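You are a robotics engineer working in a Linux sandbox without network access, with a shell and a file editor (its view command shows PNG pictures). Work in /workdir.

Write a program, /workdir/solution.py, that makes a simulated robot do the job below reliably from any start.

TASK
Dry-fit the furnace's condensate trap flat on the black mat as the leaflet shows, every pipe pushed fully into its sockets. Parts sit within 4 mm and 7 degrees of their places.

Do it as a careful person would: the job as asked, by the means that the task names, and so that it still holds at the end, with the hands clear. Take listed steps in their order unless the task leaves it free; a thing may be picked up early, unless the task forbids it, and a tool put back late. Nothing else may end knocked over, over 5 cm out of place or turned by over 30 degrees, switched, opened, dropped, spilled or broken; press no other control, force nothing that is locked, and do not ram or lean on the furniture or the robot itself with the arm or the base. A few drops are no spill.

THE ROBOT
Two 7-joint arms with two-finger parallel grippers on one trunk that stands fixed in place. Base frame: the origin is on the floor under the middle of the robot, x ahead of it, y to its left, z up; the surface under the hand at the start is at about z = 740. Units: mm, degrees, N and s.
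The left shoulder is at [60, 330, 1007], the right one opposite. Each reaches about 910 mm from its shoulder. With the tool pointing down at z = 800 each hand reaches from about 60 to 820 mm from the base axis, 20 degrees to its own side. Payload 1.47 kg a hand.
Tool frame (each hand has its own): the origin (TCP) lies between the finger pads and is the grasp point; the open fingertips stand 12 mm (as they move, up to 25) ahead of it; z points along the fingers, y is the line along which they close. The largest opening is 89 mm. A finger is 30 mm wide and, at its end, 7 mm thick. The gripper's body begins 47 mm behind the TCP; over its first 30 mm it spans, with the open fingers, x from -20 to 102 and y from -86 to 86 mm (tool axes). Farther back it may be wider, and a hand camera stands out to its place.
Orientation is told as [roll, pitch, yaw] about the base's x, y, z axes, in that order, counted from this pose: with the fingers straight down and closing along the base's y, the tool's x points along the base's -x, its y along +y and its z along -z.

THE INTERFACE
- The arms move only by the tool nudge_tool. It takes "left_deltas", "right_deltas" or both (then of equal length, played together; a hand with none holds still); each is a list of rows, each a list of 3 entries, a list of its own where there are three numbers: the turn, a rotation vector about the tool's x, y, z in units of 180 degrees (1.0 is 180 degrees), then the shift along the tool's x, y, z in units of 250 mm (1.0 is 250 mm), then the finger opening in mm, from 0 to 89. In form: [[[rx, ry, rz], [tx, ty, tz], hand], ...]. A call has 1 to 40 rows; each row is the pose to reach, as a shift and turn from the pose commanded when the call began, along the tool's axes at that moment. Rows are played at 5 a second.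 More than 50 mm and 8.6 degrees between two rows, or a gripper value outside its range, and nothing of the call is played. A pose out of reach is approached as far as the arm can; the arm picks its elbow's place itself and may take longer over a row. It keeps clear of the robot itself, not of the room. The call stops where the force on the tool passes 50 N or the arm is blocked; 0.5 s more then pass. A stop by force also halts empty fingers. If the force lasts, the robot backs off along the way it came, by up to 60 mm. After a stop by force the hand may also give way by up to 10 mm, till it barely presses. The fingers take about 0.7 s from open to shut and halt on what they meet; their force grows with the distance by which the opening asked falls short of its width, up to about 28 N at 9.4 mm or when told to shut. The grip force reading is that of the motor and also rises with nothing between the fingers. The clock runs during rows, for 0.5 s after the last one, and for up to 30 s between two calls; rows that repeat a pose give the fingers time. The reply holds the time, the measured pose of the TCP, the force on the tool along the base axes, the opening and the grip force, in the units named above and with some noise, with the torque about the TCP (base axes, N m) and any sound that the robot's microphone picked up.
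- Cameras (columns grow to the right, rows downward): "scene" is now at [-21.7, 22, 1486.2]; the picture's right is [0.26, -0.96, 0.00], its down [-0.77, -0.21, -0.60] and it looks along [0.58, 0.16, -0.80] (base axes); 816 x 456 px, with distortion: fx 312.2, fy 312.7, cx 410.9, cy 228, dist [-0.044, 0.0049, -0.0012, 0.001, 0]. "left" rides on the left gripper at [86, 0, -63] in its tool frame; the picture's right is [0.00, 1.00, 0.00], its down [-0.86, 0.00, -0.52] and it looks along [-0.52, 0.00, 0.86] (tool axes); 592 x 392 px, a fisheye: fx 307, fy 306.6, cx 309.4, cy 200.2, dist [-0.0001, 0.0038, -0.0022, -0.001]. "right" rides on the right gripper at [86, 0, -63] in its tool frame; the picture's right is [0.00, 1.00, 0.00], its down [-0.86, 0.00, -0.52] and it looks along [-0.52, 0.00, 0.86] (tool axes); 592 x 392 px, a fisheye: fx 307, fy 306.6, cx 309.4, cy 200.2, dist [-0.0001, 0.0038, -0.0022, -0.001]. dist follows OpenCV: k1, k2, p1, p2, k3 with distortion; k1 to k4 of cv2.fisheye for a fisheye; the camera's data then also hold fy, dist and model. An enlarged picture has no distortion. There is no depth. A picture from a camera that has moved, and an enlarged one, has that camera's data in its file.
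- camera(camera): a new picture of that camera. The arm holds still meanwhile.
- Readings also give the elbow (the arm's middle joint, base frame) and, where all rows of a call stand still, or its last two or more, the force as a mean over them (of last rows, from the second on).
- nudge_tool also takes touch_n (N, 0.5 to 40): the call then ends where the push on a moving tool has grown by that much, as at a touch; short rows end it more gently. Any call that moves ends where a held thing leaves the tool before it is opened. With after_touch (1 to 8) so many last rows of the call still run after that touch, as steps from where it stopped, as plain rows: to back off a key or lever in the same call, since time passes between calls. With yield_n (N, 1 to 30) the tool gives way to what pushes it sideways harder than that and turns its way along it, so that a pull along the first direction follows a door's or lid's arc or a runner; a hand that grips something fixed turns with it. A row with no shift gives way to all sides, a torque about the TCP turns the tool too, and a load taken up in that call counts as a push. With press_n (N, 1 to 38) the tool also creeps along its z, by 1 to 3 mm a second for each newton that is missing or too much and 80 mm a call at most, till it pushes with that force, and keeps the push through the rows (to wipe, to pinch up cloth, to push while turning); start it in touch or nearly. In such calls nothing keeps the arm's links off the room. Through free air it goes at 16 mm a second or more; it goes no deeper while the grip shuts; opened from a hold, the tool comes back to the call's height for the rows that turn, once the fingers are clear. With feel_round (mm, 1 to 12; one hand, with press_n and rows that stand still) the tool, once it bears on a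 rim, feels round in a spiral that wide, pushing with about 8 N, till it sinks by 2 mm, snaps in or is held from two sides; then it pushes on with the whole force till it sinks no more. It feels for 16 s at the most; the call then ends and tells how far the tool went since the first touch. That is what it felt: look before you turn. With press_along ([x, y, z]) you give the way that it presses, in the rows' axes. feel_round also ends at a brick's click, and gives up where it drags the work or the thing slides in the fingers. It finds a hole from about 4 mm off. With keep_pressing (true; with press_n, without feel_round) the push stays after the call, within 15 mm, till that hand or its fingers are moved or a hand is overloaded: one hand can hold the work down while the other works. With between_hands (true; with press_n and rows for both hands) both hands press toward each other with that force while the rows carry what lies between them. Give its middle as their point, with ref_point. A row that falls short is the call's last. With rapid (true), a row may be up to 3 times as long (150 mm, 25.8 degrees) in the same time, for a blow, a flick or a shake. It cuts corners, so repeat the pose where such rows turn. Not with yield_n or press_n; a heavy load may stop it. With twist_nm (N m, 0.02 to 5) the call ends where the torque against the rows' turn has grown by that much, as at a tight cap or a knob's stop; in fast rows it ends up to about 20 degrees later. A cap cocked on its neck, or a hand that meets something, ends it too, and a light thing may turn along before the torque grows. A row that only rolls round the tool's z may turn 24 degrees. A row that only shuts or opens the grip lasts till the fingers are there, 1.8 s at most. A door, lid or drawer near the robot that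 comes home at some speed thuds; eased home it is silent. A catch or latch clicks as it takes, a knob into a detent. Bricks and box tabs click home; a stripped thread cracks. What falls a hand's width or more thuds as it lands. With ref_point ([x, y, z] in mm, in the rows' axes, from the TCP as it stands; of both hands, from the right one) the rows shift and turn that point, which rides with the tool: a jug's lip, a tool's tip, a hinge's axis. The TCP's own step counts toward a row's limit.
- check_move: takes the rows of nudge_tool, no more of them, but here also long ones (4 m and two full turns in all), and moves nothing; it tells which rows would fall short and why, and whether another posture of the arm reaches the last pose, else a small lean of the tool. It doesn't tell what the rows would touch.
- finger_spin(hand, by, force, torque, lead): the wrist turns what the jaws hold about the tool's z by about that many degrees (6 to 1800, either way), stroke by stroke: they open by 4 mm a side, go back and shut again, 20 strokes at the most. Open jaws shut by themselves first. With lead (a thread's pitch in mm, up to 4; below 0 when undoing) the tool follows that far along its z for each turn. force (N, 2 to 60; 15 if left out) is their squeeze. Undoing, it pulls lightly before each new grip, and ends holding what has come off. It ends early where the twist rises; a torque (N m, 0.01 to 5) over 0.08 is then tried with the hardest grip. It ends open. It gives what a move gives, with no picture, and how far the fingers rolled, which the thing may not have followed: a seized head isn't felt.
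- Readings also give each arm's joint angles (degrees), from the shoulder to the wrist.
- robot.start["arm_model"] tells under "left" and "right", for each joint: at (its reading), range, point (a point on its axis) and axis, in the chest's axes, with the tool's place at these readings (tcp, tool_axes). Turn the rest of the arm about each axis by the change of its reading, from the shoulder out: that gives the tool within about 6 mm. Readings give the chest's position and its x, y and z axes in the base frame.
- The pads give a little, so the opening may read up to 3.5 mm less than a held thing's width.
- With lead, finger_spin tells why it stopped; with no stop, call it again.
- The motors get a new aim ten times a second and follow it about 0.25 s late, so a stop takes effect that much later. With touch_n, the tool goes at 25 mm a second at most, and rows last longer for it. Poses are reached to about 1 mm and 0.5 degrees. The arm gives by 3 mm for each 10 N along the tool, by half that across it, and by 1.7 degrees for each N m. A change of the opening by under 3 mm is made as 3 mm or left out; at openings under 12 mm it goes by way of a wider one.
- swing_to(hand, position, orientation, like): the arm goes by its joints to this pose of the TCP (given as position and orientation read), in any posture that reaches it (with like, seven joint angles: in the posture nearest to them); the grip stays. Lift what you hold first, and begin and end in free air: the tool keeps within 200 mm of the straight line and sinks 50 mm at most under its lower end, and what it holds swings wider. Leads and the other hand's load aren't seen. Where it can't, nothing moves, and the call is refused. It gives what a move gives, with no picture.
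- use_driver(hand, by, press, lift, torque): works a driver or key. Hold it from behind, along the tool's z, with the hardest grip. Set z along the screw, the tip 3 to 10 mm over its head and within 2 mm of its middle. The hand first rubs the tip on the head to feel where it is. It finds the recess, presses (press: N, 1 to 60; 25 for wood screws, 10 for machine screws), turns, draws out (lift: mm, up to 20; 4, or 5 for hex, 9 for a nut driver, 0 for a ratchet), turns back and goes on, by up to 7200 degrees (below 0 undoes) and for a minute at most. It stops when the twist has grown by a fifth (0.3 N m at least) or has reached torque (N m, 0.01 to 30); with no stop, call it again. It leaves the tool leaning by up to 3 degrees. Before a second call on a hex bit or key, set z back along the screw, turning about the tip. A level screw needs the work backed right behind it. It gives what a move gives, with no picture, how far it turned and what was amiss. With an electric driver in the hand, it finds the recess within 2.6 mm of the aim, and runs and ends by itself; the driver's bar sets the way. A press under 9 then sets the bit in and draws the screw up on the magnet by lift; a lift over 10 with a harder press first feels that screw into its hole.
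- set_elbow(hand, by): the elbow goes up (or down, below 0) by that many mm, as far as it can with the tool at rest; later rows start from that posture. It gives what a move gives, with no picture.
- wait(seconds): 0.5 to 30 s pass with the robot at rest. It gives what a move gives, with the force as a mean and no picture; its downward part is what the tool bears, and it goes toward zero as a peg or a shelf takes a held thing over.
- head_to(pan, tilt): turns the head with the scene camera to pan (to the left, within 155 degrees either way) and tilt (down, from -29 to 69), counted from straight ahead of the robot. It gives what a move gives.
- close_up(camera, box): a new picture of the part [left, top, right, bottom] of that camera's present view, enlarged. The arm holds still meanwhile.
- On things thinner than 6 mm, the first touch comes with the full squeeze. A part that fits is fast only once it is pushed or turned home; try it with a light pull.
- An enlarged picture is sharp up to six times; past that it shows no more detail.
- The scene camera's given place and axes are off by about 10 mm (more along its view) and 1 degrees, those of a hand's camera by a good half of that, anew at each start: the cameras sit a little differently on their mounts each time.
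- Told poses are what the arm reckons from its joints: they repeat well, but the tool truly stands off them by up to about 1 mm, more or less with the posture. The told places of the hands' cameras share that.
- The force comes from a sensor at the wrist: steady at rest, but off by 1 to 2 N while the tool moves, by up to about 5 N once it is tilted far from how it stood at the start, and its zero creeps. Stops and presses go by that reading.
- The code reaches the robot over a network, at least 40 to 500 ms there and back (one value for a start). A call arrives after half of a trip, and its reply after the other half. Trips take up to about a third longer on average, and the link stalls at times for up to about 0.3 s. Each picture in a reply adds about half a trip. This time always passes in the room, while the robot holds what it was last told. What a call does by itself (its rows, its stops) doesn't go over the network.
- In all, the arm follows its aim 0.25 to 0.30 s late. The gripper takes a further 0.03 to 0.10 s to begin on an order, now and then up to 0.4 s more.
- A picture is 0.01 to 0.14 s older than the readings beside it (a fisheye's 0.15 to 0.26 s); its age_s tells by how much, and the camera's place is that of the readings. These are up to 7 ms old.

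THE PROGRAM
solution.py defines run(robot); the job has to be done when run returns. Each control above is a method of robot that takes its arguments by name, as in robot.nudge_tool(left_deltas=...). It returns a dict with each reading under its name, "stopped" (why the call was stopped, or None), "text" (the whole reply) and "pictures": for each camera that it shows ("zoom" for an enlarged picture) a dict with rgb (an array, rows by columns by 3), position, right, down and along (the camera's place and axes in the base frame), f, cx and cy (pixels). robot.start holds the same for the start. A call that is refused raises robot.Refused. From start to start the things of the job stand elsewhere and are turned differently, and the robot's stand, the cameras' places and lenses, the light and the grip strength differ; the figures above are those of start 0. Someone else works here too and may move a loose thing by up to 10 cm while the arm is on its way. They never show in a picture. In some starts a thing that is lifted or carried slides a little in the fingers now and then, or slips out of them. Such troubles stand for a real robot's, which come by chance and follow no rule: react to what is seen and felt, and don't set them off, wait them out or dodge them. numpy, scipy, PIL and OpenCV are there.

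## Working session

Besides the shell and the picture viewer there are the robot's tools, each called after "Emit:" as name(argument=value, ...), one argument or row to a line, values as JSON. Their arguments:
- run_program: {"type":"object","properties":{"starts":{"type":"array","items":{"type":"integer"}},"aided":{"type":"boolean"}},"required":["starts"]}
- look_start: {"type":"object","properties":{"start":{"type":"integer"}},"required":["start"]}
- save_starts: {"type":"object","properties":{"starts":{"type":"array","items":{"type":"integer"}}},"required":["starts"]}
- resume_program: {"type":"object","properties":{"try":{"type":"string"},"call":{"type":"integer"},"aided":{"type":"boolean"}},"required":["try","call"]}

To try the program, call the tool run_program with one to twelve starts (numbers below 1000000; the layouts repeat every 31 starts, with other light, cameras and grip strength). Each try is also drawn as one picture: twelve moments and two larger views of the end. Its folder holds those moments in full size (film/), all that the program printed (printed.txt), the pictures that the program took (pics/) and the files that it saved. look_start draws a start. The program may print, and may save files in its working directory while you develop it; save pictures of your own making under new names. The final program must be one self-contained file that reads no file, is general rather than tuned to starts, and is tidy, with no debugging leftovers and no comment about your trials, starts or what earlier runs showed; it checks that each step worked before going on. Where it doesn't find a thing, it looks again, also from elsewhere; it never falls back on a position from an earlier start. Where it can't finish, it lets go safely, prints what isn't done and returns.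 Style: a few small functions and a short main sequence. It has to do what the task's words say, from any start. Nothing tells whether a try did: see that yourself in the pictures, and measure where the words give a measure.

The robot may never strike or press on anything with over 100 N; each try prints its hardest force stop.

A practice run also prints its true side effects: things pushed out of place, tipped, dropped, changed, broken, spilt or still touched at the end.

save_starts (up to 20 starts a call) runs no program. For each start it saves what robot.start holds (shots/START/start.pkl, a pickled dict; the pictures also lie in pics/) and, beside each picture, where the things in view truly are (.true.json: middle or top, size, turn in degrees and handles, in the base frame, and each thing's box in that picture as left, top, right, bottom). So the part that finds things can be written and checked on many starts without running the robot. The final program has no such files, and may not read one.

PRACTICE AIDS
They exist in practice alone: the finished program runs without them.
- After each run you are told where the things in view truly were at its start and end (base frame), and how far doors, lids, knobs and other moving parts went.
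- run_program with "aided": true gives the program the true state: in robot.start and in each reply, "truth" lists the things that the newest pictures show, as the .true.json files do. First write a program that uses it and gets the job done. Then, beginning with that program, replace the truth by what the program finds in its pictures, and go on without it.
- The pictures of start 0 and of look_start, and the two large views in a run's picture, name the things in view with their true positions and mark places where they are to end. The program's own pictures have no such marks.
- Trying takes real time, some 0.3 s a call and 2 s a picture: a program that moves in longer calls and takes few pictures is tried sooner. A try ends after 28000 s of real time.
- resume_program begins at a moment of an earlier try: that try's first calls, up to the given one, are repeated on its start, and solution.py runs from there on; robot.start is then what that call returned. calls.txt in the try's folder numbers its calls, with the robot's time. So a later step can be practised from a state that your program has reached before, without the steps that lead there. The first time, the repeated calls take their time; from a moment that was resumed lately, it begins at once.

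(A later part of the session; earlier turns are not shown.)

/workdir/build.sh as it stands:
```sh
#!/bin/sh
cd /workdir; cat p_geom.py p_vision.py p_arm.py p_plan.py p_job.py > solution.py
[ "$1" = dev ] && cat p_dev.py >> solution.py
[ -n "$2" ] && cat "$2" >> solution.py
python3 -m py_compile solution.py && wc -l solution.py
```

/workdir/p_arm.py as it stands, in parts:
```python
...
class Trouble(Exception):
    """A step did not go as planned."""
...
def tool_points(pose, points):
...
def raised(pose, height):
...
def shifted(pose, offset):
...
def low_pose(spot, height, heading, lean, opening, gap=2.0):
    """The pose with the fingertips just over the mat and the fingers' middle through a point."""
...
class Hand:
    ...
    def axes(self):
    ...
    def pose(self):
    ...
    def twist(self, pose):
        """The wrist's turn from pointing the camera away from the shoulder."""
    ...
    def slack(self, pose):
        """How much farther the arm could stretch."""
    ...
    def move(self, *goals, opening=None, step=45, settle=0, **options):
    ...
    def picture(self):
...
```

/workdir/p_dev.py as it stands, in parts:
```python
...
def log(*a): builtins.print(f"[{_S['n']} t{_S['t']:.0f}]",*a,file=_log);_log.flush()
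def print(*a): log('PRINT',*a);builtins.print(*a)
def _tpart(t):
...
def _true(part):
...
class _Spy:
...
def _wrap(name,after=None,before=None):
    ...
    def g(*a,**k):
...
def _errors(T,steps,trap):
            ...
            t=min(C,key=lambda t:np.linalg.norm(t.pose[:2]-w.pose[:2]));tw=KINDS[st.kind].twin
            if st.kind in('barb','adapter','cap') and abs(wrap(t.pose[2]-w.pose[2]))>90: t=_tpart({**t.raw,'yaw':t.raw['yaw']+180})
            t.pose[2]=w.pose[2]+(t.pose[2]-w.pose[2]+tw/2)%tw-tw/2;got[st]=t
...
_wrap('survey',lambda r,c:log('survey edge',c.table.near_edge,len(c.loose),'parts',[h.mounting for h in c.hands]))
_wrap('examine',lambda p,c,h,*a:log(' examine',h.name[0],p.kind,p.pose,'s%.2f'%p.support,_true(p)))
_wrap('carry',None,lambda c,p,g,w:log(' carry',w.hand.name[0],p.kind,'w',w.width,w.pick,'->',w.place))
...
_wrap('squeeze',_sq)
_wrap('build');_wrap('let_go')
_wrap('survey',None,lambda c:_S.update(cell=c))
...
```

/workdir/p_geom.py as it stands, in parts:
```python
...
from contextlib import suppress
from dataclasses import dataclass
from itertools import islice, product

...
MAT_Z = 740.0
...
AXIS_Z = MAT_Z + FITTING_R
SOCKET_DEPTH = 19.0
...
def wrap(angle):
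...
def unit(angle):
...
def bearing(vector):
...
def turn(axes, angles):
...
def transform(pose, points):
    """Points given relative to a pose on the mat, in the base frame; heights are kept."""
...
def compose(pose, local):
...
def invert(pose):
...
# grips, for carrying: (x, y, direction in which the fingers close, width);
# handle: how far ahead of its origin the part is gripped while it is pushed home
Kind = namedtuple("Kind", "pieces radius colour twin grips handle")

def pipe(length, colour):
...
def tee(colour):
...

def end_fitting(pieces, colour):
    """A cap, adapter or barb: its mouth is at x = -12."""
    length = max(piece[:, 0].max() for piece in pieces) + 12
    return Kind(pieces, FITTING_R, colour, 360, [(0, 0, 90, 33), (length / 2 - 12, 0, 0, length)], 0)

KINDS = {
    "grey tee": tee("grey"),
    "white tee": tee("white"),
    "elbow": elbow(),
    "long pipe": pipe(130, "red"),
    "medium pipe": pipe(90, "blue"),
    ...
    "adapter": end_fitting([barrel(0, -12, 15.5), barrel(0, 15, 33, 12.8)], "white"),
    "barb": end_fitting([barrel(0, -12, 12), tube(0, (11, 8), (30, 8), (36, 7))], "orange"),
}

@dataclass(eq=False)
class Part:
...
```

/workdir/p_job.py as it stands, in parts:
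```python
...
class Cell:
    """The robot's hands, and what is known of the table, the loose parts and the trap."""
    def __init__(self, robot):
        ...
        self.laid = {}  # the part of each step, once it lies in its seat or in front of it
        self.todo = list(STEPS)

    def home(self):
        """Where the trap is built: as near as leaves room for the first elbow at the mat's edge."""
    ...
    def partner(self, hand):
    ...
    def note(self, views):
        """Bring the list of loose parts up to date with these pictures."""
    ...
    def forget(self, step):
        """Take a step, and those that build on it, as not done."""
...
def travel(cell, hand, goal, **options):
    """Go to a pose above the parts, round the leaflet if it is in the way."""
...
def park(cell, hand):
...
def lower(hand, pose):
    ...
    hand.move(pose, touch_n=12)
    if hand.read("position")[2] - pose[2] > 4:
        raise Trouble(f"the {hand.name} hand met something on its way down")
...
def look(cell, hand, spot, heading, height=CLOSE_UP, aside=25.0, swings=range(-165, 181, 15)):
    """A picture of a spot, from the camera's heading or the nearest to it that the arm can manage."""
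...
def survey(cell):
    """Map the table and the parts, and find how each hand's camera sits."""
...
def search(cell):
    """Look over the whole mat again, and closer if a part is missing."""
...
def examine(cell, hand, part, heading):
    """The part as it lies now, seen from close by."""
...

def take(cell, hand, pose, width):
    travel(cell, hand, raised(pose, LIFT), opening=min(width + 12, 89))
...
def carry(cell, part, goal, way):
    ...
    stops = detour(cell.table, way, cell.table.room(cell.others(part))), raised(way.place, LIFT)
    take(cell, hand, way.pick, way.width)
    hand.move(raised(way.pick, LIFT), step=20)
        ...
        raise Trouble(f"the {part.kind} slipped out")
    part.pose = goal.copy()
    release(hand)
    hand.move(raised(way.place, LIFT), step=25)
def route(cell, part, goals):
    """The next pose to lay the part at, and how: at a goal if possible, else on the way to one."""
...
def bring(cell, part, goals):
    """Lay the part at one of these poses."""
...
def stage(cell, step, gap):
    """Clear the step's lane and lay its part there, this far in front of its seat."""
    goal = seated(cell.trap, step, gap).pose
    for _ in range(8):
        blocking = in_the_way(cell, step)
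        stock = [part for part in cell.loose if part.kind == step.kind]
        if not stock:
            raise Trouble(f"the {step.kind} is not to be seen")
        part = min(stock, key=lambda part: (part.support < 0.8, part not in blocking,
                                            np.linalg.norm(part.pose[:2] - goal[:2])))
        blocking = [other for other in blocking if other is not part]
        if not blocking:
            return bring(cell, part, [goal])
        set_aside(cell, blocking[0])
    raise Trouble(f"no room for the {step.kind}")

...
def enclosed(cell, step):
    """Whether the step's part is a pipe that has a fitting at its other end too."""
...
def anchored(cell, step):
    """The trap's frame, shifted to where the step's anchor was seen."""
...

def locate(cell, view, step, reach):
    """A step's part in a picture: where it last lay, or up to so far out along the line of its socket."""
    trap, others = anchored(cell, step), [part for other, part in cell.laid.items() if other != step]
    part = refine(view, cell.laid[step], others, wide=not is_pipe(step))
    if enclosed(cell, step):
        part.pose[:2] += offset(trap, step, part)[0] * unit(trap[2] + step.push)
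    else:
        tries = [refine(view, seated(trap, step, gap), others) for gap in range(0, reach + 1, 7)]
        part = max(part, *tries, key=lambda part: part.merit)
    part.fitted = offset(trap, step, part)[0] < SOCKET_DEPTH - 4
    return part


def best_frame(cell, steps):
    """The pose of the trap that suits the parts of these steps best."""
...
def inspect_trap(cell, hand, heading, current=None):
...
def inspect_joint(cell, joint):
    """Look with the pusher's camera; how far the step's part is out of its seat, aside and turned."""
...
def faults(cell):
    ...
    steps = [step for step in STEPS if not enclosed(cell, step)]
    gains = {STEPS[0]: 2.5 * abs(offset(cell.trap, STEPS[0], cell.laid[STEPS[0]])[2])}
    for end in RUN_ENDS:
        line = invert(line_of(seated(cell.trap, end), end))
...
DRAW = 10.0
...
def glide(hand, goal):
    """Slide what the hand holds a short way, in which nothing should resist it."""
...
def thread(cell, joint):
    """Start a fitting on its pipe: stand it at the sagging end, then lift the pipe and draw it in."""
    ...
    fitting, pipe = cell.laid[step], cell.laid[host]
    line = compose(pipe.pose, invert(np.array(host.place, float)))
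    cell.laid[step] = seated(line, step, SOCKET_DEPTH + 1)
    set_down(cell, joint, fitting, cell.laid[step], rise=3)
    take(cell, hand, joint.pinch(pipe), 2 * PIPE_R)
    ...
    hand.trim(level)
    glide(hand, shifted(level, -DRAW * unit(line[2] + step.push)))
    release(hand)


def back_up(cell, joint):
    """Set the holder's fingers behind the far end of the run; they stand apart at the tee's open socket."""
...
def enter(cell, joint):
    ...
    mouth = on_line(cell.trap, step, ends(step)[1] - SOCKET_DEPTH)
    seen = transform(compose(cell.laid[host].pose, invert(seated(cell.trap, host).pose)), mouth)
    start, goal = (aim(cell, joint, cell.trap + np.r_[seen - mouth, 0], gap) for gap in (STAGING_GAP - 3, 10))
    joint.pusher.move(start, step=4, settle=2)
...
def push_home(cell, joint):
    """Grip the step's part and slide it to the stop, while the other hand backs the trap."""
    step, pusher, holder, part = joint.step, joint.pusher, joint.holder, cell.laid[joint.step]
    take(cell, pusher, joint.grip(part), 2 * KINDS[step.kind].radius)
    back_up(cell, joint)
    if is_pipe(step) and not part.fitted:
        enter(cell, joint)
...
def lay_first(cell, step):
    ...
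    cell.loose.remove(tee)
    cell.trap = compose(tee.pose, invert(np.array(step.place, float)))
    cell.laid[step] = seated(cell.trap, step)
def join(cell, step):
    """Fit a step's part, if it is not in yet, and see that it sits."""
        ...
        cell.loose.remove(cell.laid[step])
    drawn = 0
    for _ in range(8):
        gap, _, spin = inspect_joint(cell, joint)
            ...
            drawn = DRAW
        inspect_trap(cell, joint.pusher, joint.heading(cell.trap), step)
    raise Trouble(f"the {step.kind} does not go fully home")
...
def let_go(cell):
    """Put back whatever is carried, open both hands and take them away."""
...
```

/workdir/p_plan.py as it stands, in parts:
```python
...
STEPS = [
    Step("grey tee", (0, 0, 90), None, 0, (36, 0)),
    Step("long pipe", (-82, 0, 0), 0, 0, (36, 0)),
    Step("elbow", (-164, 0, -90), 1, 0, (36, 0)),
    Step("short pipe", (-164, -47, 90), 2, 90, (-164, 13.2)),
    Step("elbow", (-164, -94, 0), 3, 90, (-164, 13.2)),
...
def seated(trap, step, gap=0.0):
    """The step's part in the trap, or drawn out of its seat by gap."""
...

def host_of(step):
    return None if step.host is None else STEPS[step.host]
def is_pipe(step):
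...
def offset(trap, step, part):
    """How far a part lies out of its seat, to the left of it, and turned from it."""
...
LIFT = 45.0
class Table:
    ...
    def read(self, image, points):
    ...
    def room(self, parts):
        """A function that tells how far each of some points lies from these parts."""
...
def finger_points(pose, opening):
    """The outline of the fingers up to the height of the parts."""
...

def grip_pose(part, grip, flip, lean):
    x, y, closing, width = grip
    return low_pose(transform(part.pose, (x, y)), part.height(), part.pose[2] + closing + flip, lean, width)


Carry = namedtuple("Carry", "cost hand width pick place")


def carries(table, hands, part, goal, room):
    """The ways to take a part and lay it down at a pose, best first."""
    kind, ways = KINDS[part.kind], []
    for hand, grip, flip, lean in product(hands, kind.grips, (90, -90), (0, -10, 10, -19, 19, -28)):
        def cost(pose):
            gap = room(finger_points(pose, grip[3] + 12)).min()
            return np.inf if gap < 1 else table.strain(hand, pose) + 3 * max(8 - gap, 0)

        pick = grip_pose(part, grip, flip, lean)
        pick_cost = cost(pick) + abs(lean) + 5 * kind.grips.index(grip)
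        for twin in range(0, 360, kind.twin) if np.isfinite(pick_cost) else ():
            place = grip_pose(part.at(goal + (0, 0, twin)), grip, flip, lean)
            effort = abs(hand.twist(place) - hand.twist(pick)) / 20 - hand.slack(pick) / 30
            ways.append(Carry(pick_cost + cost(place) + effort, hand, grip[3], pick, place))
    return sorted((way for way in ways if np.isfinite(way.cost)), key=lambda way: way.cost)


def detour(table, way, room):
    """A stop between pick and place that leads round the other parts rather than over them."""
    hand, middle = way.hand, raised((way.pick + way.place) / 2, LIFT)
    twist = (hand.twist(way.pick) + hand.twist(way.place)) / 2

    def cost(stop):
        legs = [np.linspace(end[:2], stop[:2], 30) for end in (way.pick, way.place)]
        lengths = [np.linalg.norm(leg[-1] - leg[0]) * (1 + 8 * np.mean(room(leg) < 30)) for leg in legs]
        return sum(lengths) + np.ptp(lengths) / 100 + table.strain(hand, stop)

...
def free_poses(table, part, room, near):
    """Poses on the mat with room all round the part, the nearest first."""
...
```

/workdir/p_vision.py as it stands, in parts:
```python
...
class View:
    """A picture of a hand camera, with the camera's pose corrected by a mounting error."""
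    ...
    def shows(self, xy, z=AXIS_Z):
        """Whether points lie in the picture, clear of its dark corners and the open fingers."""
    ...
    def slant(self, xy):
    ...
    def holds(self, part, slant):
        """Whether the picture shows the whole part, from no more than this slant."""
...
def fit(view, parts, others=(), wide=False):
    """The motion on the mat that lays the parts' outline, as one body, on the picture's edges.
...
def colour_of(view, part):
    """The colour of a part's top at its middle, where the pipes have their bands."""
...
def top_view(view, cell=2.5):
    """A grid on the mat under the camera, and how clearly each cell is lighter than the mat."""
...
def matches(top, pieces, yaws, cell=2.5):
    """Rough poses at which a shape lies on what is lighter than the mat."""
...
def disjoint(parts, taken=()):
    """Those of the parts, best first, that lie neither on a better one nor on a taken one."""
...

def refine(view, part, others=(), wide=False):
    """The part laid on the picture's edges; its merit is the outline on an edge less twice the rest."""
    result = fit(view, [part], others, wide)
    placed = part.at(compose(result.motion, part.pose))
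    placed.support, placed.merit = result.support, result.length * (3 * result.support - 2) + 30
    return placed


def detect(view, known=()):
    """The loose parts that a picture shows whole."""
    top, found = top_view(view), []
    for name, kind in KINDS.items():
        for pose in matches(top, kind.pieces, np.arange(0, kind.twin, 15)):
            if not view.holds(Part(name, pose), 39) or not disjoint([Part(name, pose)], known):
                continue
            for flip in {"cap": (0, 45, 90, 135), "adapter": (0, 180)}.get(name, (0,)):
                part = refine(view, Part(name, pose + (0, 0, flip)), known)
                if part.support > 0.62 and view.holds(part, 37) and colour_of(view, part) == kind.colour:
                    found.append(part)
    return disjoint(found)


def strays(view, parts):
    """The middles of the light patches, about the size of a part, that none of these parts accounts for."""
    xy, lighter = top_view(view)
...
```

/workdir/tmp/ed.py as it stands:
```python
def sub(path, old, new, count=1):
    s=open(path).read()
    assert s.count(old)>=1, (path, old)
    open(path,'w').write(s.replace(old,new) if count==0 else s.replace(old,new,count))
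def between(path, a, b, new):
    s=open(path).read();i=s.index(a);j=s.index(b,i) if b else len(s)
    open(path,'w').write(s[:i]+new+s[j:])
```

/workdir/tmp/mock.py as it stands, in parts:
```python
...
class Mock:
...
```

```bash
cd /workdir
python3 - <<'E'
import pickle,glob
V=pickle.load(open('runs/024_start8/views.pkl','rb'))
for v in V:
    if 120<v['n']<200:
        print(v['n'],[(t['centre'],t['yaw'],t['tilt']) for t in v['truth'] if 'elbow' in t['name']])
E
sed -n '129,134p' runs/024_start8/trace.txt | cut -c1-130; python3 - <<'E'
import pickle
s=pickle.load(open('/workdir/shots/0/start.pkl','rb'))
for j in s['arm_model']['left']['joints'] if 'joints' in s['arm_model']['left'] else s['arm_model']['left']: print(j)
E
```

```text
121 [([430.0, 264.0, 757.0], -26.0, 0), ([482.0, -119.0, 757.0], 141.0, 0)]
123 [([430.0, 264.0, 757.0], -26.0, 0), ([482.0, -119.0, 757.0], 141.0, 0)]
125 [([430.0, 264.0, 757.0], -26.0, 0), ([482.0, -119.0, 757.0], 141.0, 0)]
129 [([430.0, 264.0, 757.0], -26.0, 0), ([482.0, -119.0, 757.0], 141.0, 0)]
158 [([430.0, 264.0, 757.0], -26.0, 0), ([449.0, -120.0, 757.0], 60.0, 180)]
161 [([430.0, 264.0, 757.0], -26.0, 0), ([449.0, -120.0, 757.0], 60.0, 180)]
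173 [([430.0, 264.0, 757.0], -26.0, 0), ([362.0, 36.0, 757.0], -1.0, 180)]
195 [([430.0, 264.0, 757.0], -26.0, 0), ([369.0, 36.0, 757.0], -1.0, 180)]
197 [([430.0, 264.0, 757.0], -26.0, 0), ([369.0, 36.0, 757.0], -1.0, 180)]
129 camera
130 305.3 r 2 [467.5, -95.2, 812.2] [0.0, 0.2, 141.1] F [0.1, 0.0, 0.5] M [0.0, 0.02, 0.01] o 44.8 0.2 | [380.0, 419.7, 999.9] [0.
131 307.1 r 2 [467.2, -94.5, 796.3] [0.4, 0.3, 141.2] F [-1.0, -0.3, 2.4] M [-0.02, 0.09, 0.0] o 44.8 0.9 | [380.0, 419.8, 999.9] 
132 308.4 r 2 [468.1, -95.1, 796.5] [-0.2, 0.3, 140.7] F [0.4, 0.1, 0.3] M [-0.01, 0.04, 0.01] o 58.1 0.0 | [380.1, 419.8, 999.9] 
133 309.3 r 1 [467.7, -95.5, 810.9] [0.4, -0.1, 140.7] F [0.2, -0.1, 0.3] M [0.01, 0.03, 0.0] o 58.1 0.1 | [380.1, 419.8, 999.9] [
134 312.6 r 9 [380.8, -418.9, 1000.6] [0.1, 0.2, -179.7] F [0.3, 0.1, 0.3] M [-0.01, 0.03, 0.0] o 58.1 0.1 | [380.0, 419.8, 999.9]
at
range
point
axis
slides
tcp
tool_axes
```

```bash
cd /workdir && cat > tmp/gframe.py <<'E'
"""gframe.py RUN... : true errors at the last look: best fit, joint by joint, and in the grey tee's frame (yaw from truth / from the last pictures)"""
import sys,pickle
sys.path.insert(0,'/workdir/tmp')
from tab import *
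def true_parts(truth,trap):
    got={}
    for st in STEPS:
        w=seated(trap,st);key=st.kind.split()[0] if ' ' in st.kind else st.kind
        P=np.vstack(KINDS[st.kind].pieces)[:,:2];mid=(P.max(0)+P.min(0))/2
        C=[t for t in truth if key in t['name'] and st.kind.split()[-1] in t['name']]
        c=transform(w.pose,mid);t=min(C,key=lambda t:np.linalg.norm(np.array(t['centre'][:2])-c))
        yaw=w.pose[2]
        if 'tee' in st.kind or 'elbow' in st.kind: yaw+=(t['yaw']-yaw+45)%90-45
        got[st]=Part(st.kind,np.r_[np.array(t['centre'][:2])-transform(np.array([0,0,yaw]),mid),yaw])
    return got
for run in sys.argv[1:]:
    V=pickle.load(open(f'/workdir/runs/{run}/views.pkl','rb'));v=V[-1];trap=v['trap']
    got=true_parts(v['truth'],trap)
    best=least_squares(lambda tr:np.concatenate([offset(tr,s,p)[:2] for s,p in got.items()]),trap).x
    worst=lambda tr:max(np.hypot(*offset(tr,s,p)[:2]) for s,p in got.items())
    gf=lambda yaw:worst(np.r_[got[STEPS[0]].pose[:2],yaw])
    view=View(v['picture'],v['mounting']);laid={STEPS[k]:Part(STEPS[k].kind,p,f) for k,p,f in v['laid']}
    G=refine(view,laid[STEPS[0]],[p for s,p in laid.items() if s!=STEPS[0]],True)
    rel=max(np.hypot(*offset(np.r_[best[:2]+got[host_of(s)].pose[:2]-seated(best,host_of(s)).pose[:2],best[2]],s,p)[:2]) for s,p in got.items() if host_of(s))
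    print(run,'best %.1f joint %.1f | G yaw vs best: truth %.1f seen %.1f | G-frame: truth yaw %.1f seen yaw %.1f best yaw %.1f'%(worst(best),rel,got[STEPS[0]].pose[2]-90-best[2],G.pose[2]-90-best[2],gf(got[STEPS[0]].pose[2]-90),gf(G.pose[2]-90),gf(best[2])))
E
cat tmp/tab.py | head -20; OMP_NUM_THREADS=1 python3 tmp/gframe.py $(for k in 0 1 3 5 7 8 9 11 12 13; do echo 024_start$k; done) $(for k in 2 3 4 6 7 9 10; do echo 023_start$k; done)
```

```text
import sys,json,glob,pickle,numpy as np,re
src=open('/workdir/solution.py').read()
exec(src[:src.index('# ================= development')] if '# ================= development' in src else src)
from PIL import Image
def survey_views(run):
    fs=sorted(f for f in glob.glob(f'/workdir/runs/{run}/pics/*.json') if '000_' not in f and 'true' not in f and 'zoom' not in f and 'scene' not in f)[:(10 if run>'02' else 16)]
    V=[]
    for f in fs:
        p=json.load(open(f));p={k:np.array(v) if isinstance(v,list) else v for k,v in p.items()};p['rgb']=np.array(Image.open(f[:-5]+'.png').convert('RGB'));V.append(View(p))
    return V
if __name__=='__main__':
    V=survey_views(sys.argv[1]);xy=grid(Table.ORIGIN,Table.SHAPE,Table.CELL);ims=[]
    for v in V:
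        im=v.sample(v.rgb,xy,MAT_Z)*v.shows(xy,MAT_Z)[...,None];ims.append(cv2.resize(np.uint8(np.clip(im*1.6,0,255))[::-1,::-1],(320,170),interpolation=cv2.INTER_AREA))
    t=Table(V);print(t.near_edge)
    ims.append(cv2.resize(np.repeat(np.uint8(t.from_edge>0)[::-1,::-1,None]*255,3,2),(320,170)));ims.append(ims[0]*0)
    Image.fromarray(np.vstack([np.hstack(ims[i:i+3]) for i in range(0,12,3)])).save('/workdir/tmp/m.png')
024_start0 best 1.4 joint 1.8 | G yaw vs best: truth 0.2 seen -0.2 | G-frame: truth yaw 2.4 seen yaw 2.4 best yaw 2.4
024_start1 best 2.1 joint 1.7 | G yaw vs best: truth -0.0 seen -0.3 | G-frame: truth yaw 2.7 seen yaw 3.0 best yaw 2.7
024_start3 best 1.8 joint 1.2 | G yaw vs best: truth -0.4 seen -0.3 | G-frame: truth yaw 2.3 seen yaw 2.1 best yaw 1.7
024_start5 best 2.8 joint 2.1 | G yaw vs best: truth -0.6 seen -0.5 | G-frame: truth yaw 4.5 seen yaw 4.3 best yaw 3.7
024_start7 best 1.2 joint 1.4 | G yaw vs best: truth -0.2 seen 0.0 | G-frame: truth yaw 2.1 seen yaw 1.8 best yaw 1.8
024_start8 best 2.0 joint 2.7 | G yaw vs best: truth 0.2 seen 0.5 | G-frame: truth yaw 2.6 seen yaw 3.2 best yaw 2.4
024_start9 best 2.1 joint 2.6 | G yaw vs best: truth 0.8 seen 0.9 | G-frame: truth yaw 5.2 seen yaw 5.3 best yaw 4.1
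024_start11 best 1.7 joint 1.4 | G yaw vs best: truth -0.0 seen 0.4 | G-frame: truth yaw 1.3 seen yaw 2.0 best yaw 1.4
024_start12 best 1.5 joint 1.4 | G yaw vs best: truth -0.8 seen -0.3 | G-frame: truth yaw 3.4 seen yaw 2.4 best yaw 2.0
024_start13 best 2.1 joint 1.7 | G yaw vs best: truth 0.5 seen 0.1 | G-frame: truth yaw 3.2 seen yaw 2.3 best yaw 2.3
023_start2 best 1.2 joint 1.1 | G yaw vs best: truth -0.1 seen -0.3 | G-frame: truth yaw 1.4 seen yaw 1.5 best yaw 1.5
023_start3 best 2.7 joint 1.6 | G yaw vs best: truth 0.3 seen -0.0 | G-frame: truth yaw 3.0 seen yaw 3.1 best yaw 3.1
023_start4 best 2.2 joint 1.9 | G yaw vs best: truth -0.6 seen -0.5 | G-frame: truth yaw 3.9 seen yaw 3.8 best yaw 3.0
023_start6 best 2.4 joint 1.9 | G yaw vs best: truth 0.1 seen -0.5 | G-frame: truth yaw 2.7 seen yaw 2.6 best yaw 2.6
023_start7 best 1.8 joint 1.3 | G yaw vs best: truth 0.3 seen 0.1 | G-frame: truth yaw 2.0 seen yaw 2.1 best yaw 2.2
023_start9 best 2.3 joint 1.8 | G yaw vs best: truth 0.4 seen 0.3 | G-frame: truth yaw 4.0 seen yaw 3.8 best yaw 3.5
023_start10 best 1.5 joint 1.5 | G yaw vs best: truth -0.0 seen -0.1 | G-frame: truth yaw 2.1 seen yaw 2.2 best yaw 2.1
```

```bash
cd /workdir && cp -r p_*.py old/ 2>/dev/null; mkdir -p old/v024 && cp p_*.py old/v024/ && python3 - <<'E'
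import sys;sys.path.insert(0,'tmp')
from ed import *
# ---- parts
sub('p_geom.py','from dataclasses import dataclass\n','from dataclasses import dataclass, replace\nfrom functools import cache\n')
sub('p_geom.py','''# handle: how far ahead of its origin the part is gripped while it is pushed home
Kind = namedtuple("Kind", "pieces radius colour twin grips handle")''','''# handle: how far ahead of its origin the part is gripped while it is pushed home;
# pitches: the angles, front end down, at which it can come to rest
Kind = namedtuple("Kind", "pieces radius colour twin grips handle pitches", defaults=[(0,)])''')
sub('p_geom.py','def end_fitting(pieces, colour):','def end_fitting(pieces, colour, pitches=(0,)):')
sub('p_geom.py','(length / 2 - 12, 0, 0, length)], 0)','(length / 2 - 12, 0, 0, length)], 0, pitches)')
sub('p_geom.py','(36, 7))], "orange"),','(36, 7))], "orange", (0, 20)),')
between('p_geom.py','@dataclass(eq=False)',None,'''@cache
def resting(kind, pitch):
    """The pieces of a part that rests at this pitch, and the height of its origin."""
    pieces = [piece @ turn("y", pitch).T for piece in KINDS[kind].pieces]
    return pieces, MAT_Z - np.vstack(pieces)[:, 2].min()


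@dataclass(eq=False)
class Part:
    kind: str
    pose: np.ndarray
    fitted: bool = False
    pitch: int = 0
    support: float = 0.0
    merit: float = 0.0

    def height(self):
        return AXIS_Z if self.fitted else resting(self.kind, self.pitch)[1]

    def pieces(self):
        return [transform(self.pose, piece) + (0, 0, self.height()) for piece in resting(self.kind, self.pitch)[0]]

    def at(self, pose):
        return Part(self.kind, np.array(pose, float), self.fitted, self.pitch)


''')
between('p_vision.py','def refine(','def detect(','''def refine(view, part, others=(), wide=False):
    """The part laid on the picture's edges; its merit is the outline on an edge less twice the rest."""
    def placed(guess):
        motion, support, length = fit(view, [guess], others, wide)
        return replace(guess, pose=compose(motion, guess.pose), support=support, merit=length * (3 * support - 2) + 30)

    pitches = (0,) if part.fitted else KINDS[part.kind].pitches
    return max((placed(replace(part, pitch=pitch)) for pitch in pitches), key=lambda part: part.merit)


''')
# ---- plan
sub('p_plan.py','''def host_of(step):''','''def frame_of(part, step):
    """The pose that the trap would have if this part of a step sat exactly in its place."""
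    return compose(part.pose, invert(np.array(step.place, float)))


def host_of(step):''')
between('p_plan.py','def grip_pose(','def detour(','''def grip_pose(part, grip, flip, lean):
    x, y, closing, width = grip
    return low_pose(transform(part.pose, (x, y)), part.height(), part.pose[2] + closing + flip, lean, width)


def pick_and_place(part, goal, grip, flip, lean):
    """The hand's poses that take a part and lay it level, with the part equally deep in the fingers."""
    states = (part, lean), (Part(part.kind, goal), lean + part.pitch * np.sign(flip))
    poses = [grip_pose(state, grip, flip, lean) for state, lean in states]
    depths = [(pose[2] - state.height()) / unit(lean)[0] for pose, (state, lean) in zip(poses, states)]
    return [np.r_[tool_points(pose, np.array([0, 0, depth - max(depths)])), pose[3:]]
            for pose, depth in zip(poses, depths)]


Carry = namedtuple("Carry", "cost hand width pick place")


def carries(table, hands, part, goal, room):
    """The ways to take a part and lay it down at a pose, best first."""
    kind, ways = KINDS[part.kind], []
    grips = kind.grips[:1] if part.pitch else kind.grips
    for grip, flip, lean, twin in product(grips, (90, -90), (0, -10, 10, -19, 19, -28), range(0, 360, kind.twin)):
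        pick, place = pick_and_place(part, goal + (0, 0, twin), grip, flip, lean)
        gaps = np.array([room(finger_points(pose, grip[3] + 12)).min() for pose in (pick, place)])
        if gaps.min() < 1 or not -31 < place[4] < 21:
            continue
        for hand in hands:
            strain = table.strain(hand, pick) + table.strain(hand, place) + 3 * np.maximum(8 - gaps, 0).sum()
            effort = abs(hand.twist(place) - hand.twist(pick)) / 20 - hand.slack(pick) / 30
            ways.append(Carry(strain + effort + abs(lean) + 5 * grips.index(grip), hand, grip[3], pick, place))
    return sorted((way for way in ways if np.isfinite(way.cost)), key=lambda way: way.cost)


''')
# ---- job
sub('p_job.py','''        self.todo = list(STEPS)
''','''        self.todo = list(STEPS)
        self.threaded = None  # the step whose fitting has just had its pipe drawn into it
''')
sub('p_job.py','if hand.read("position")[2] - pose[2] > 4:','if hand.read("position")[2] - pose[2] > 3:')
sub('p_job.py','''def take(cell, hand, pose, width):''','''def confirm(cell, hand, part, pose):
    """A last look, from just above the grip, that a part still lies where it was seen."""
    travel(cell, hand, raised(pose, LIFT), opening=89, settle=5)
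    seen = refine(hand.picture(), part, cell.others(part))
    if seen.support < 0.5 or np.linalg.norm(seen.pose[:2] - part.pose[:2]) > 5:
        raise Trouble(f"the {part.kind} has moved")


def take(cell, hand, pose, width):''')
sub('p_job.py','''    take(cell, hand, way.pick, way.width)''','''    confirm(cell, hand, part, way.pick)
    take(cell, hand, way.pick, way.width)''')
sub('p_job.py','    part.pose = goal.copy()\n','    part.pose, part.pitch = goal.copy(), 0\n')
between('p_job.py','def locate(','def best_frame(','''def locate(cell, view, step, reach):
    """A step's part in a picture: where it last lay, or up to so far out along the line of its socket."""
    trap, others = anchored(cell, step), [part for other, part in cell.laid.items() if other != step]
    gaps = [0] if enclosed(cell, step) else range(0, reach + 1, 7)
    part = max(refine(view, cell.laid[step], others, wide=not is_pipe(step)),
               *(refine(view, seated(trap, step, gap), others) for gap in gaps), key=lambda part: part.merit)
    if enclosed(cell, step):
        part.pose[:2] += offset(trap, step, part)[0] * unit(trap[2] + step.push)
    part.fitted = offset(trap, step, part)[0] < SOCKET_DEPTH - 4
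    return part


''')
sub('p_job.py','''    gains = {STEPS[0]: 2.5 * abs(offset(cell.trap, STEPS[0], cell.laid[STEPS[0]])[2])}
''','''    by_tee = frame_of(cell.laid[STEPS[0]], STEPS[0])
    gains = {STEPS[0]: max(np.hypot(*offset(by_tee, step, cell.laid[step])[:2]) for step in steps) - 1}
''')
sub('p_job.py','''    line = compose(pipe.pose, invert(np.array(host.place, float)))
    cell.laid[step] = seated(line, step, SOCKET_DEPTH + 1)
''','''    line = frame_of(pipe, host)
    confirm(cell, hand, fitting, joint.grip(fitting))
    cell.laid[step], cell.threaded = seated(line, step, SOCKET_DEPTH + 1), None
''')
sub('p_job.py','''    glide(hand, shifted(level, -DRAW * unit(line[2] + step.push)))
''','''    glide(hand, shifted(level, -DRAW * unit(line[2] + step.push)))
    cell.threaded = step
''')
sub('p_job.py','''    seen = transform(compose(cell.laid[host].pose, invert(seated(cell.trap, host).pose)), mouth)
''','''    seen = transform(compose(frame_of(cell.laid[host], host), invert(cell.trap)), mouth)
''')
sub('p_job.py','''    take(cell, pusher, joint.grip(part), 2 * KINDS[step.kind].radius)
    back_up(cell, joint)
''','''    if not part.fitted:
        confirm(cell, pusher, part, joint.grip(part))
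    take(cell, pusher, joint.grip(part), 2 * KINDS[step.kind].radius)
    back_up(cell, joint)
    cell.threaded = None
''')
sub('p_job.py','cell.trap = compose(tee.pose, invert(np.array(step.place, float)))','cell.trap = frame_of(tee, step)')
between('p_job.py','    drawn = 0\n    for _ in range(8):','        inspect_trap(cell, joint.pusher','''    for _ in range(8):
        gap, _, spin = inspect_joint(cell, joint)
        if gap < 2.2 and abs(spin) < 5:
            return
        if cell.laid[step].pitch:
            cell.forget(step)
            raise Trouble(f"the {step.kind} has tipped")
        if is_pipe(step) or gap < SOCKET_DEPTH - 2.5 + DRAW * (cell.threaded == step):
            push_home(cell, joint)
        else:
            thread(cell, joint)
''')
sub('p_dev.py',"p.kind,p.pose,'s%.2f'%p.support,_true(p)","p.kind,p.pose,'pitch %d'%p.pitch if p.pitch else '','s%.2f'%p.support,_true(p)")
sub('p_dev.py',"_wrap('build');","""def confirm(cell,hand,part,pose,_f=confirm):
    global refine
    r=refine
    def spy(v,p,o):
        s=r(v,p,o);log('  confirm',hand.name[0],p.kind,'lean %.0f slant %.0f'%(pose[4],v.slant(p.pose[:2])),'d',s.pose-p.pose,'s%.2f m%.0f'%(s.support,s.merit),'p%d'%s.pitch,_true(p));return s
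    refine=spy
    try: _f(cell,hand,part,pose)
    finally: refine=r
_wrap('build');""")
sub('p_dev.py',"            if st.kind in('barb','adapter','cap') and abs(wrap(t.pose[2]-w.pose[2]))>90: t=_tpart({**t.raw,'yaw':t.raw['yaw']+180})","            if st.kind in('barb','adapter'): t=_tpart({**t.raw,'yaw':w.pose[2]+180*(st.kind=='adapter')})\n            if st.kind=='cap' and abs(wrap(t.pose[2]-w.pose[2]))>90: t=_tpart({**t.raw,'yaw':t.raw['yaw']+180})")
E
./build.sh dev; cat > tmp/barb.py <<'E'
import sys,pickle
sys.path.insert(0,'/workdir/tmp')
from tab import *
for run in sys.argv[1:]:
    out=[]
    for v in pickle.load(open(f'/workdir/runs/{run}/views.pkl','rb')):
        T=[t for t in v['truth'] or [] if 'barb' in t['name']]
        if not T or v['n']>1200: continue
        t=T[0];view=View(v['picture'],v['mounting']);c=np.array(t['centre'][:2])
        if view.slant(c)>33 or not view.shows(c): continue
        laid=[Part(STEPS[k].kind,p,f) for k,p,f in v['laid'] if k<13]
        if any(k==13 and f for k,p,f in v['laid']) or (v['n']<840 and v['n']%3): continue
        F=[p for p in detect(view,laid) if np.linalg.norm(p.pose[:2]-c)<25]
        if not F: out.append(f"{v['n']}:NONE(t{t['tilt']})");continue
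        p=F[0];m=[fit(view,[replace(p,pitch=q)],laid).support for q in(0,20)]
        out.append(f"{v['n']}:H{view.eye[2]-AXIS_Z:.0f} {p.kind[0]}{p.pitch}/t{t['tilt']}({m[0]:.2f},{m[1]:.2f})")
    print(run,' '.join(out))
E
export OMP_NUM_THREADS=1; python3 tmp/barb.py 024_start14 024_start0 024_start5 > tmp/b1.out & python3 tmp/barb.py 024_start15 024_start9 024_start12 > tmp/b2.out; wait; cut -c1-1500 tmp/b1.out tmp/b2.out
```

```text
1513 solution.py
024_start14 36:NONE(t90) 873:H190 b0/t90(0.91,0.79) 907:H191 b20/t70(0.71,0.97) 919:H195 b20/t70(0.73,0.97) 926:NONE(t70) 928:H195 b20/t70(0.43,0.95) 949:NONE(t72) 951:H195 b20/t72(0.47,0.77) 961:H197 b20/t70(0.42,0.85) 980:NONE(t72) 982:H196 b20/t72(0.47,0.80) 988:NONE(t70) 990:H195 b20/t70(0.43,0.87) 1011:NONE(t72) 1013:H195 b20/t72(0.44,0.80) 1023:NONE(t70) 1025:H195 b20/t70(0.41,0.81) 1049:NONE(t72) 1074:H195 b20/t72(0.46,0.79) 1080:NONE(t70) 1082:H194 b20/t70(0.42,0.84) 1099:NONE(t72) 1101:H195 b20/t72(0.42,0.83) 1108:NONE(t70) 1110:H195 b20/t70(0.39,0.81) 1135:NONE(t72) 1137:H194 b20/t72(0.46,0.79) 1162:NONE(t72) 1180:NONE(t72) 1182:NONE(t72)
024_start0 60:H177 b0/t90(0.90,0.61) 141:H336 b0/t90(0.93,0.58) 834:H177 b0/t90(0.90,0.73) 848:H182 b0/t90(1.00,0.66) 878:H182 b0/t90(0.86,0.60)
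024_start5 36:H173 b0/t90(1.00,0.64) 165:H348 b0/t90(0.94,0.73) 186:H348 b0/t90(0.89,0.69) 381:H255 b0/t90(0.89,0.68) 399:H349 b0/t90(0.83,0.68) 420:H349 b0/t90(0.96,0.68) 848:NONE(t90) 872:H178 b0/t90(0.94,0.73)
024_start15 39:NONE(t90) 900:H188 b0/t90(0.93,0.71) 932:NONE(t70) 934:H189 b20/t70(0.70,0.97) 945:NONE(t70) 954:NONE(t70) 975:H194 b20/t72(0.42,0.80) 983:H193 b20/t70(0.47,0.84) 1005:H193 b20/t72(0.41,0.82) 1015:H195 b20/t70(0.48,0.85) 1042:H194 b20/t72(0.43,0.84) 1053:H193 b20/t70(0.48,0.83) 1099:H194 b20/t72(0.47,0.81) 1110:H193 b20/t70(0.47,0.84) 1132:H194 b20/t72(0.46,0.83) 1142:H193 b20/t70(0.38,0.81) 1170:H194 b20/t72(0.44,0.80)
024_start9 681:H181 b0/t90(0.99,0.74) 873:H180 b0/t90(0.88,0.63) 888:H185 b0/t85(0.82,0.74) 908:H340 b0/t90(0.90,0.89) 910:H186 b0/t90(0.99,0.63)
024_start12 883:H188 b0/t90(0.96,0.68) 895:H194 b0/t90(0.96,0.63) 917:NONE(t90) 919:H195 b0/t90(0.97,0.76)
```

```bash
cd /workdir && cat > tmp/dbg.py <<'E'
import sys,pickle
sys.path.insert(0,'/workdir/tmp')
from tab import *
for a in sys.argv[1:]:
    run,*ns=a.split(':');V={v['n']:v for v in pickle.load(open(f'/workdir/runs/{run}/views.pkl','rb'))}
    for n in ns:
        v=V[int(n)];t=[t for t in v['truth'] if 'barb' in t['name']][0];view=View(v['picture'],v['mounting']);c=np.array(t['centre'][:2])
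        laid=[Part(STEPS[k].kind,p,f) for k,p,f in v['laid'] if k<13]
        top=top_view(view);print(run,n,'slant %.0f H%.0f'%(view.slant(c),view.eye[2]-AXIS_Z),c,[(k,p.round()) for k,p in v['loose']][:2])
        for pose in matches(top,KINDS['barb'].pieces,np.arange(0,360,15)):
            if np.linalg.norm(pose[:2]-c)<30:
                p=refine(view,Part('barb',pose),laid)
                print('   ',pose.round(),view.holds(Part('barb',pose),39),bool(disjoint([Part('barb',pose)],laid)),p.pose.round(),p.pitch,'%.2f'%p.support,view.holds(p,37),colour_of(view,p))
E
OMP_NUM_THREADS=1 python3 tmp/dbg.py 024_start15:932:945:954 024_start14:926:949:1162:1180 024_start12:917 024_start5:848
```

```text
024_start15 932 slant 15 H189 [ 500. -161.] [('barb', array([ 499., -149.,  271.]))]
    [ 499. -156.  270.] False True [ 500. -150.  268.] 20 0.94 False orange
024_start15 945 slant 11 H193 [ 507. -163.] []
    [ 507. -158.  270.] False True [ 506. -152.  275.] 20 0.95 True orange
024_start15 954 slant 12 H193 [ 507. -163.] []
    [ 507. -159.  270.] False True [ 506. -156.  276.] 0 0.49 True orange
024_start14 926 slant 21 H350 [ 484. -154.] []
    [ 486. -142.   90.] False False [ 484. -142.   89.] 0 0.83 False orange
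024_start14 949 slant 21 H349 [ 480. -153.] []
    [ 479. -141.   90.] False False [ 480. -139.   88.] 0 0.64 False orange
024_start14 1162 slant 13 H189 [ 478. -149.] [('barb', array([ 477., -134.,  274.]))]
    [ 477. -145.  270.] False True [ 478. -147.  269.] 0 0.55 False orange
    [ 479. -145.  270.] False True [ 478. -147.  270.] 0 0.51 False orange
024_start14 1180 slant 21 H350 [ 478. -149.] []
    [ 478. -141.  270.] False True [ 478. -138.  269.] 20 1.00 False orange
    [ 493. -151.  165.] False True [ 495. -154.  166.] 20 0.37 False grey
024_start12 917 slant 20 H349 [ 606. -152.] []
    [ 608. -142.  270.] False True [ 606. -139.  272.] 0 0.90 False orange
024_start5 848 slant 12 H178 [ 488. -165.] [('short pipe', array([ 740., -167.,   90.]))]
    [ 490. -156.  270.] False True [ 489. -154.  272.] 0 0.77 True orange
```

```bash
cd /workdir && python3 - <<'E'
import sys;sys.path.insert(0,'tmp')
from ed import *
between('p_vision.py','def detect(','def strays(','''def detect(view, known=()):
    """The loose parts that a picture shows whole."""
    top, found = top_view(view), []
    for name, kind in KINDS.items():
        for pose in (pose for pitch in kind.pitches
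                     for pose in matches(top, resting(name, pitch)[0], np.arange(0, kind.twin, 15))):
            if view.slant(pose[:2]) > 39 or not disjoint([Part(name, pose)], known):
                continue
            for flip in {"cap": (0, 45, 90, 135), "adapter": (0, 180)}.get(name, (0,)):
                part = refine(view, Part(name, pose + (0, 0, flip)), known)
                if part.support > 0.62 and view.holds(part, 37) and colour_of(view, part) == kind.colour:
                    found.append(part)
    return disjoint(found)


''')
sub('p_job.py','''    goal = seated(cell.trap, step, gap).pose
    for _ in range(8):''','''    goal = seated(cell.trap, step, gap).pose
    if all(part.kind != step.kind for part in cell.loose):
        search(cell)
    for _ in range(8):''')
E
./build.sh dev; export OMP_NUM_THREADS=1; python3 tmp/barb.py 024_start14 > tmp/b1.out & python3 tmp/barb.py 024_start15 > tmp/b2.out; wait; cut -c1-1500 tmp/b1.out tmp/b2.out; cat tmp/x1.py
```

```text
1516 solution.py
024_start14 36:NONE(t90) 873:H190 b0/t90(0.91,0.79) 907:H191 b20/t70(0.71,0.97) 919:H195 b20/t70(0.73,0.97) 926:NONE(t70) 928:H195 b20/t70(0.43,0.95) 949:NONE(t72) 951:H195 b20/t72(0.47,0.77) 961:H197 b20/t70(0.42,0.85) 980:NONE(t72) 982:H196 b20/t72(0.47,0.80) 988:NONE(t70) 990:H195 b20/t70(0.43,0.87) 1011:NONE(t72) 1013:H195 b20/t72(0.44,0.80) 1023:NONE(t70) 1025:H195 b20/t70(0.41,0.81) 1049:NONE(t72) 1074:H195 b20/t72(0.48,0.79) 1080:NONE(t70) 1082:H194 b20/t70(0.42,0.84) 1099:NONE(t72) 1101:H195 b20/t72(0.43,0.83) 1108:NONE(t70) 1110:H195 b20/t70(0.39,0.81) 1135:NONE(t72) 1137:H194 b20/t72(0.46,0.79) 1162:NONE(t72) 1180:NONE(t72) 1182:H189 b20/t72(0.76,0.97)
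024_start15 39:NONE(t90) 900:H188 b0/t90(0.93,0.71) 932:NONE(t70) 934:H189 b20/t70(0.70,0.97) 945:H193 b20/t70(0.76,0.95) 954:H193 b20/t70(0.75,0.97) 975:H194 b20/t72(0.42,0.80) 983:H193 b20/t70(0.46,0.84) 1005:H193 b20/t72(0.41,0.82) 1015:H195 b20/t70(0.48,0.85) 1042:H194 b20/t72(0.43,0.84) 1053:H193 b20/t70(0.48,0.83) 1099:H194 b20/t72(0.47,0.81) 1110:H193 b20/t70(0.47,0.84) 1132:H194 b20/t72(0.46,0.83) 1142:H193 b20/t70(0.38,0.81) 1170:H194 b20/t72(0.44,0.80)
def run(robot):
    robot=_Spy(robot)
    cell=Cell(robot);L,R=cell.hands;L.opening=14;R.opening=0
    def see(tag):
        for cam in('left','scene'):
            T=robot.camera(camera=cam)['truth']
            s=' '.join('%s%s/%s'%(t['name'].split()[0][:2],[int(c) for c in t['centre']],t['tilt']) for t in T if np.hypot(t['centre'][0]-540,t['centre'][1]-20)<130 and t['name'][0] in 'sgw')
            if cam=='left' or tag in('start','end'): builtins.print(tag,cam[0],L.pose(),L.read('wrist_force'),s)
    see('start')
    P=lambda x:np.array([x,41.9+(636.1-x)*0.03,771.3,-1.7,0])
    L.move(P(636.1),settle=2);see('lift')
    for x in(631,626,622,618,614,609.4):
        L.move(P(x),step=1.5,settle=1);see('x%d'%x)
    for k in range(2): R.shift(np.array([2.,0,0]));see('squeeze')
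    R.shift(np.array([-12.,0,0]));see('back')
    release(L);see('release')
    robot.wait(seconds=20);see('end')
```

```bash
cd /workdir && cat > tmp/x2.py <<'E'

def run(robot):
    robot=_Spy(robot);cell=Cell(robot);rng=np.random.default_rng(int(robot.start['left_position'][0]*10))
    orient=globals()['orient_cap'];globals()['orient_cap']=lambda c,h,cap:cap
    try:
        survey(cell)
        for kind in ['barb','cap','cap','adapter','cap','barb','elbow','cap','white tee','cap','adapter','barb','cap','cap','barb','cap']:
            try:
                C=[p for p in cell.loose if p.kind==kind]
                if not C: log('MISSING',kind);continue
                part=C[0];room=cell.table.room(cell.others(part))
                near=np.array([cell.table.near_edge+rng.uniform(120,250),rng.uniform(-350,0)])
                goals=[g+(0,0,rng.uniform(-60,60)) for g in islice(free_poses(cell.table,part,room,near),200) if room(g[None])[0]>75 and cell.table.read(cell.table.from_edge,g[None])[0]>100][:20]
                _,way,_=route(cell,part,goals);part=examine(cell,way.hand,part,way.pick[3])
                goal,way,_=route(cell,part,goals);hand=way.hand
                if part.pitch:
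                    carry(cell,part,goal,way);part=examine(cell,hand,part,way.place[3]);log('RIGHTED',part.pitch);goal,way,_=route(cell,part,goals);hand=way.hand
                park(cell,cell.partner(hand));confirm(cell,hand,part,way.pick);take(cell,hand,way.pick,way.width);hand.move(raised(way.pick,LIFT),step=20)
                d=unit(rng.uniform(0,360))*rng.uniform(8,30)
                travel(cell,hand,shifted(raised(way.place,LIFT),-3*d),step=35)
                ax=hand.axes();rows=[[[0.,0.,0.],list(map(float,np.r_[d*k,0]@ax/250)),float(hand.opening if k<2 else way.width+2)] for k in range(1,6)]
                hand.opening=way.width+2;hand.readings.update(robot.nudge_tool(**{hand.name+'_deltas':rows}))
                part.pose=goal.copy();view=look(cell,hand,goal[:2],way.place[3],250);cell.note([view])
                T=[t for t in _S['last'] if kind.split()[0] in t['name'] and kind.split()[-1] in t['name']]
                t=min(T,key=lambda t:np.hypot(*(t['centre'][:2]-goal[:2])))
                log('DROP',kind,'w',way.width,'lean',way.place[4],'v %.0f at %.0f'%(5*np.hypot(*d),wrap(bearing(d)-goal[2])),'tilt',t['tilt'],'z',t['centre'][2],'off',t['centre'][:2]-goal[:2],[(p.kind,p.pitch,round(p.support,2)) for p in cell.loose if np.hypot(*(p.pose[:2]-t['centre'][:2]))<30])
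            except Trouble as e:
                log('EXP trouble',e);let_go(cell);search(cell)
        for part in [p for p in cell.loose if p.pitch]:
            part=bring(cell,part,[part.pose]);log('RIGHTED',examine(cell,cell.hands[1],part,0).pitch)
        let_go(cell)
    except Exception: log(traceback.format_exc())
    finally: pickle.dump(_S['views'],open('views.pkl','wb'));log('END')
E
./build.sh dev tmp/x2.py
```

```text
1549 solution.py
```

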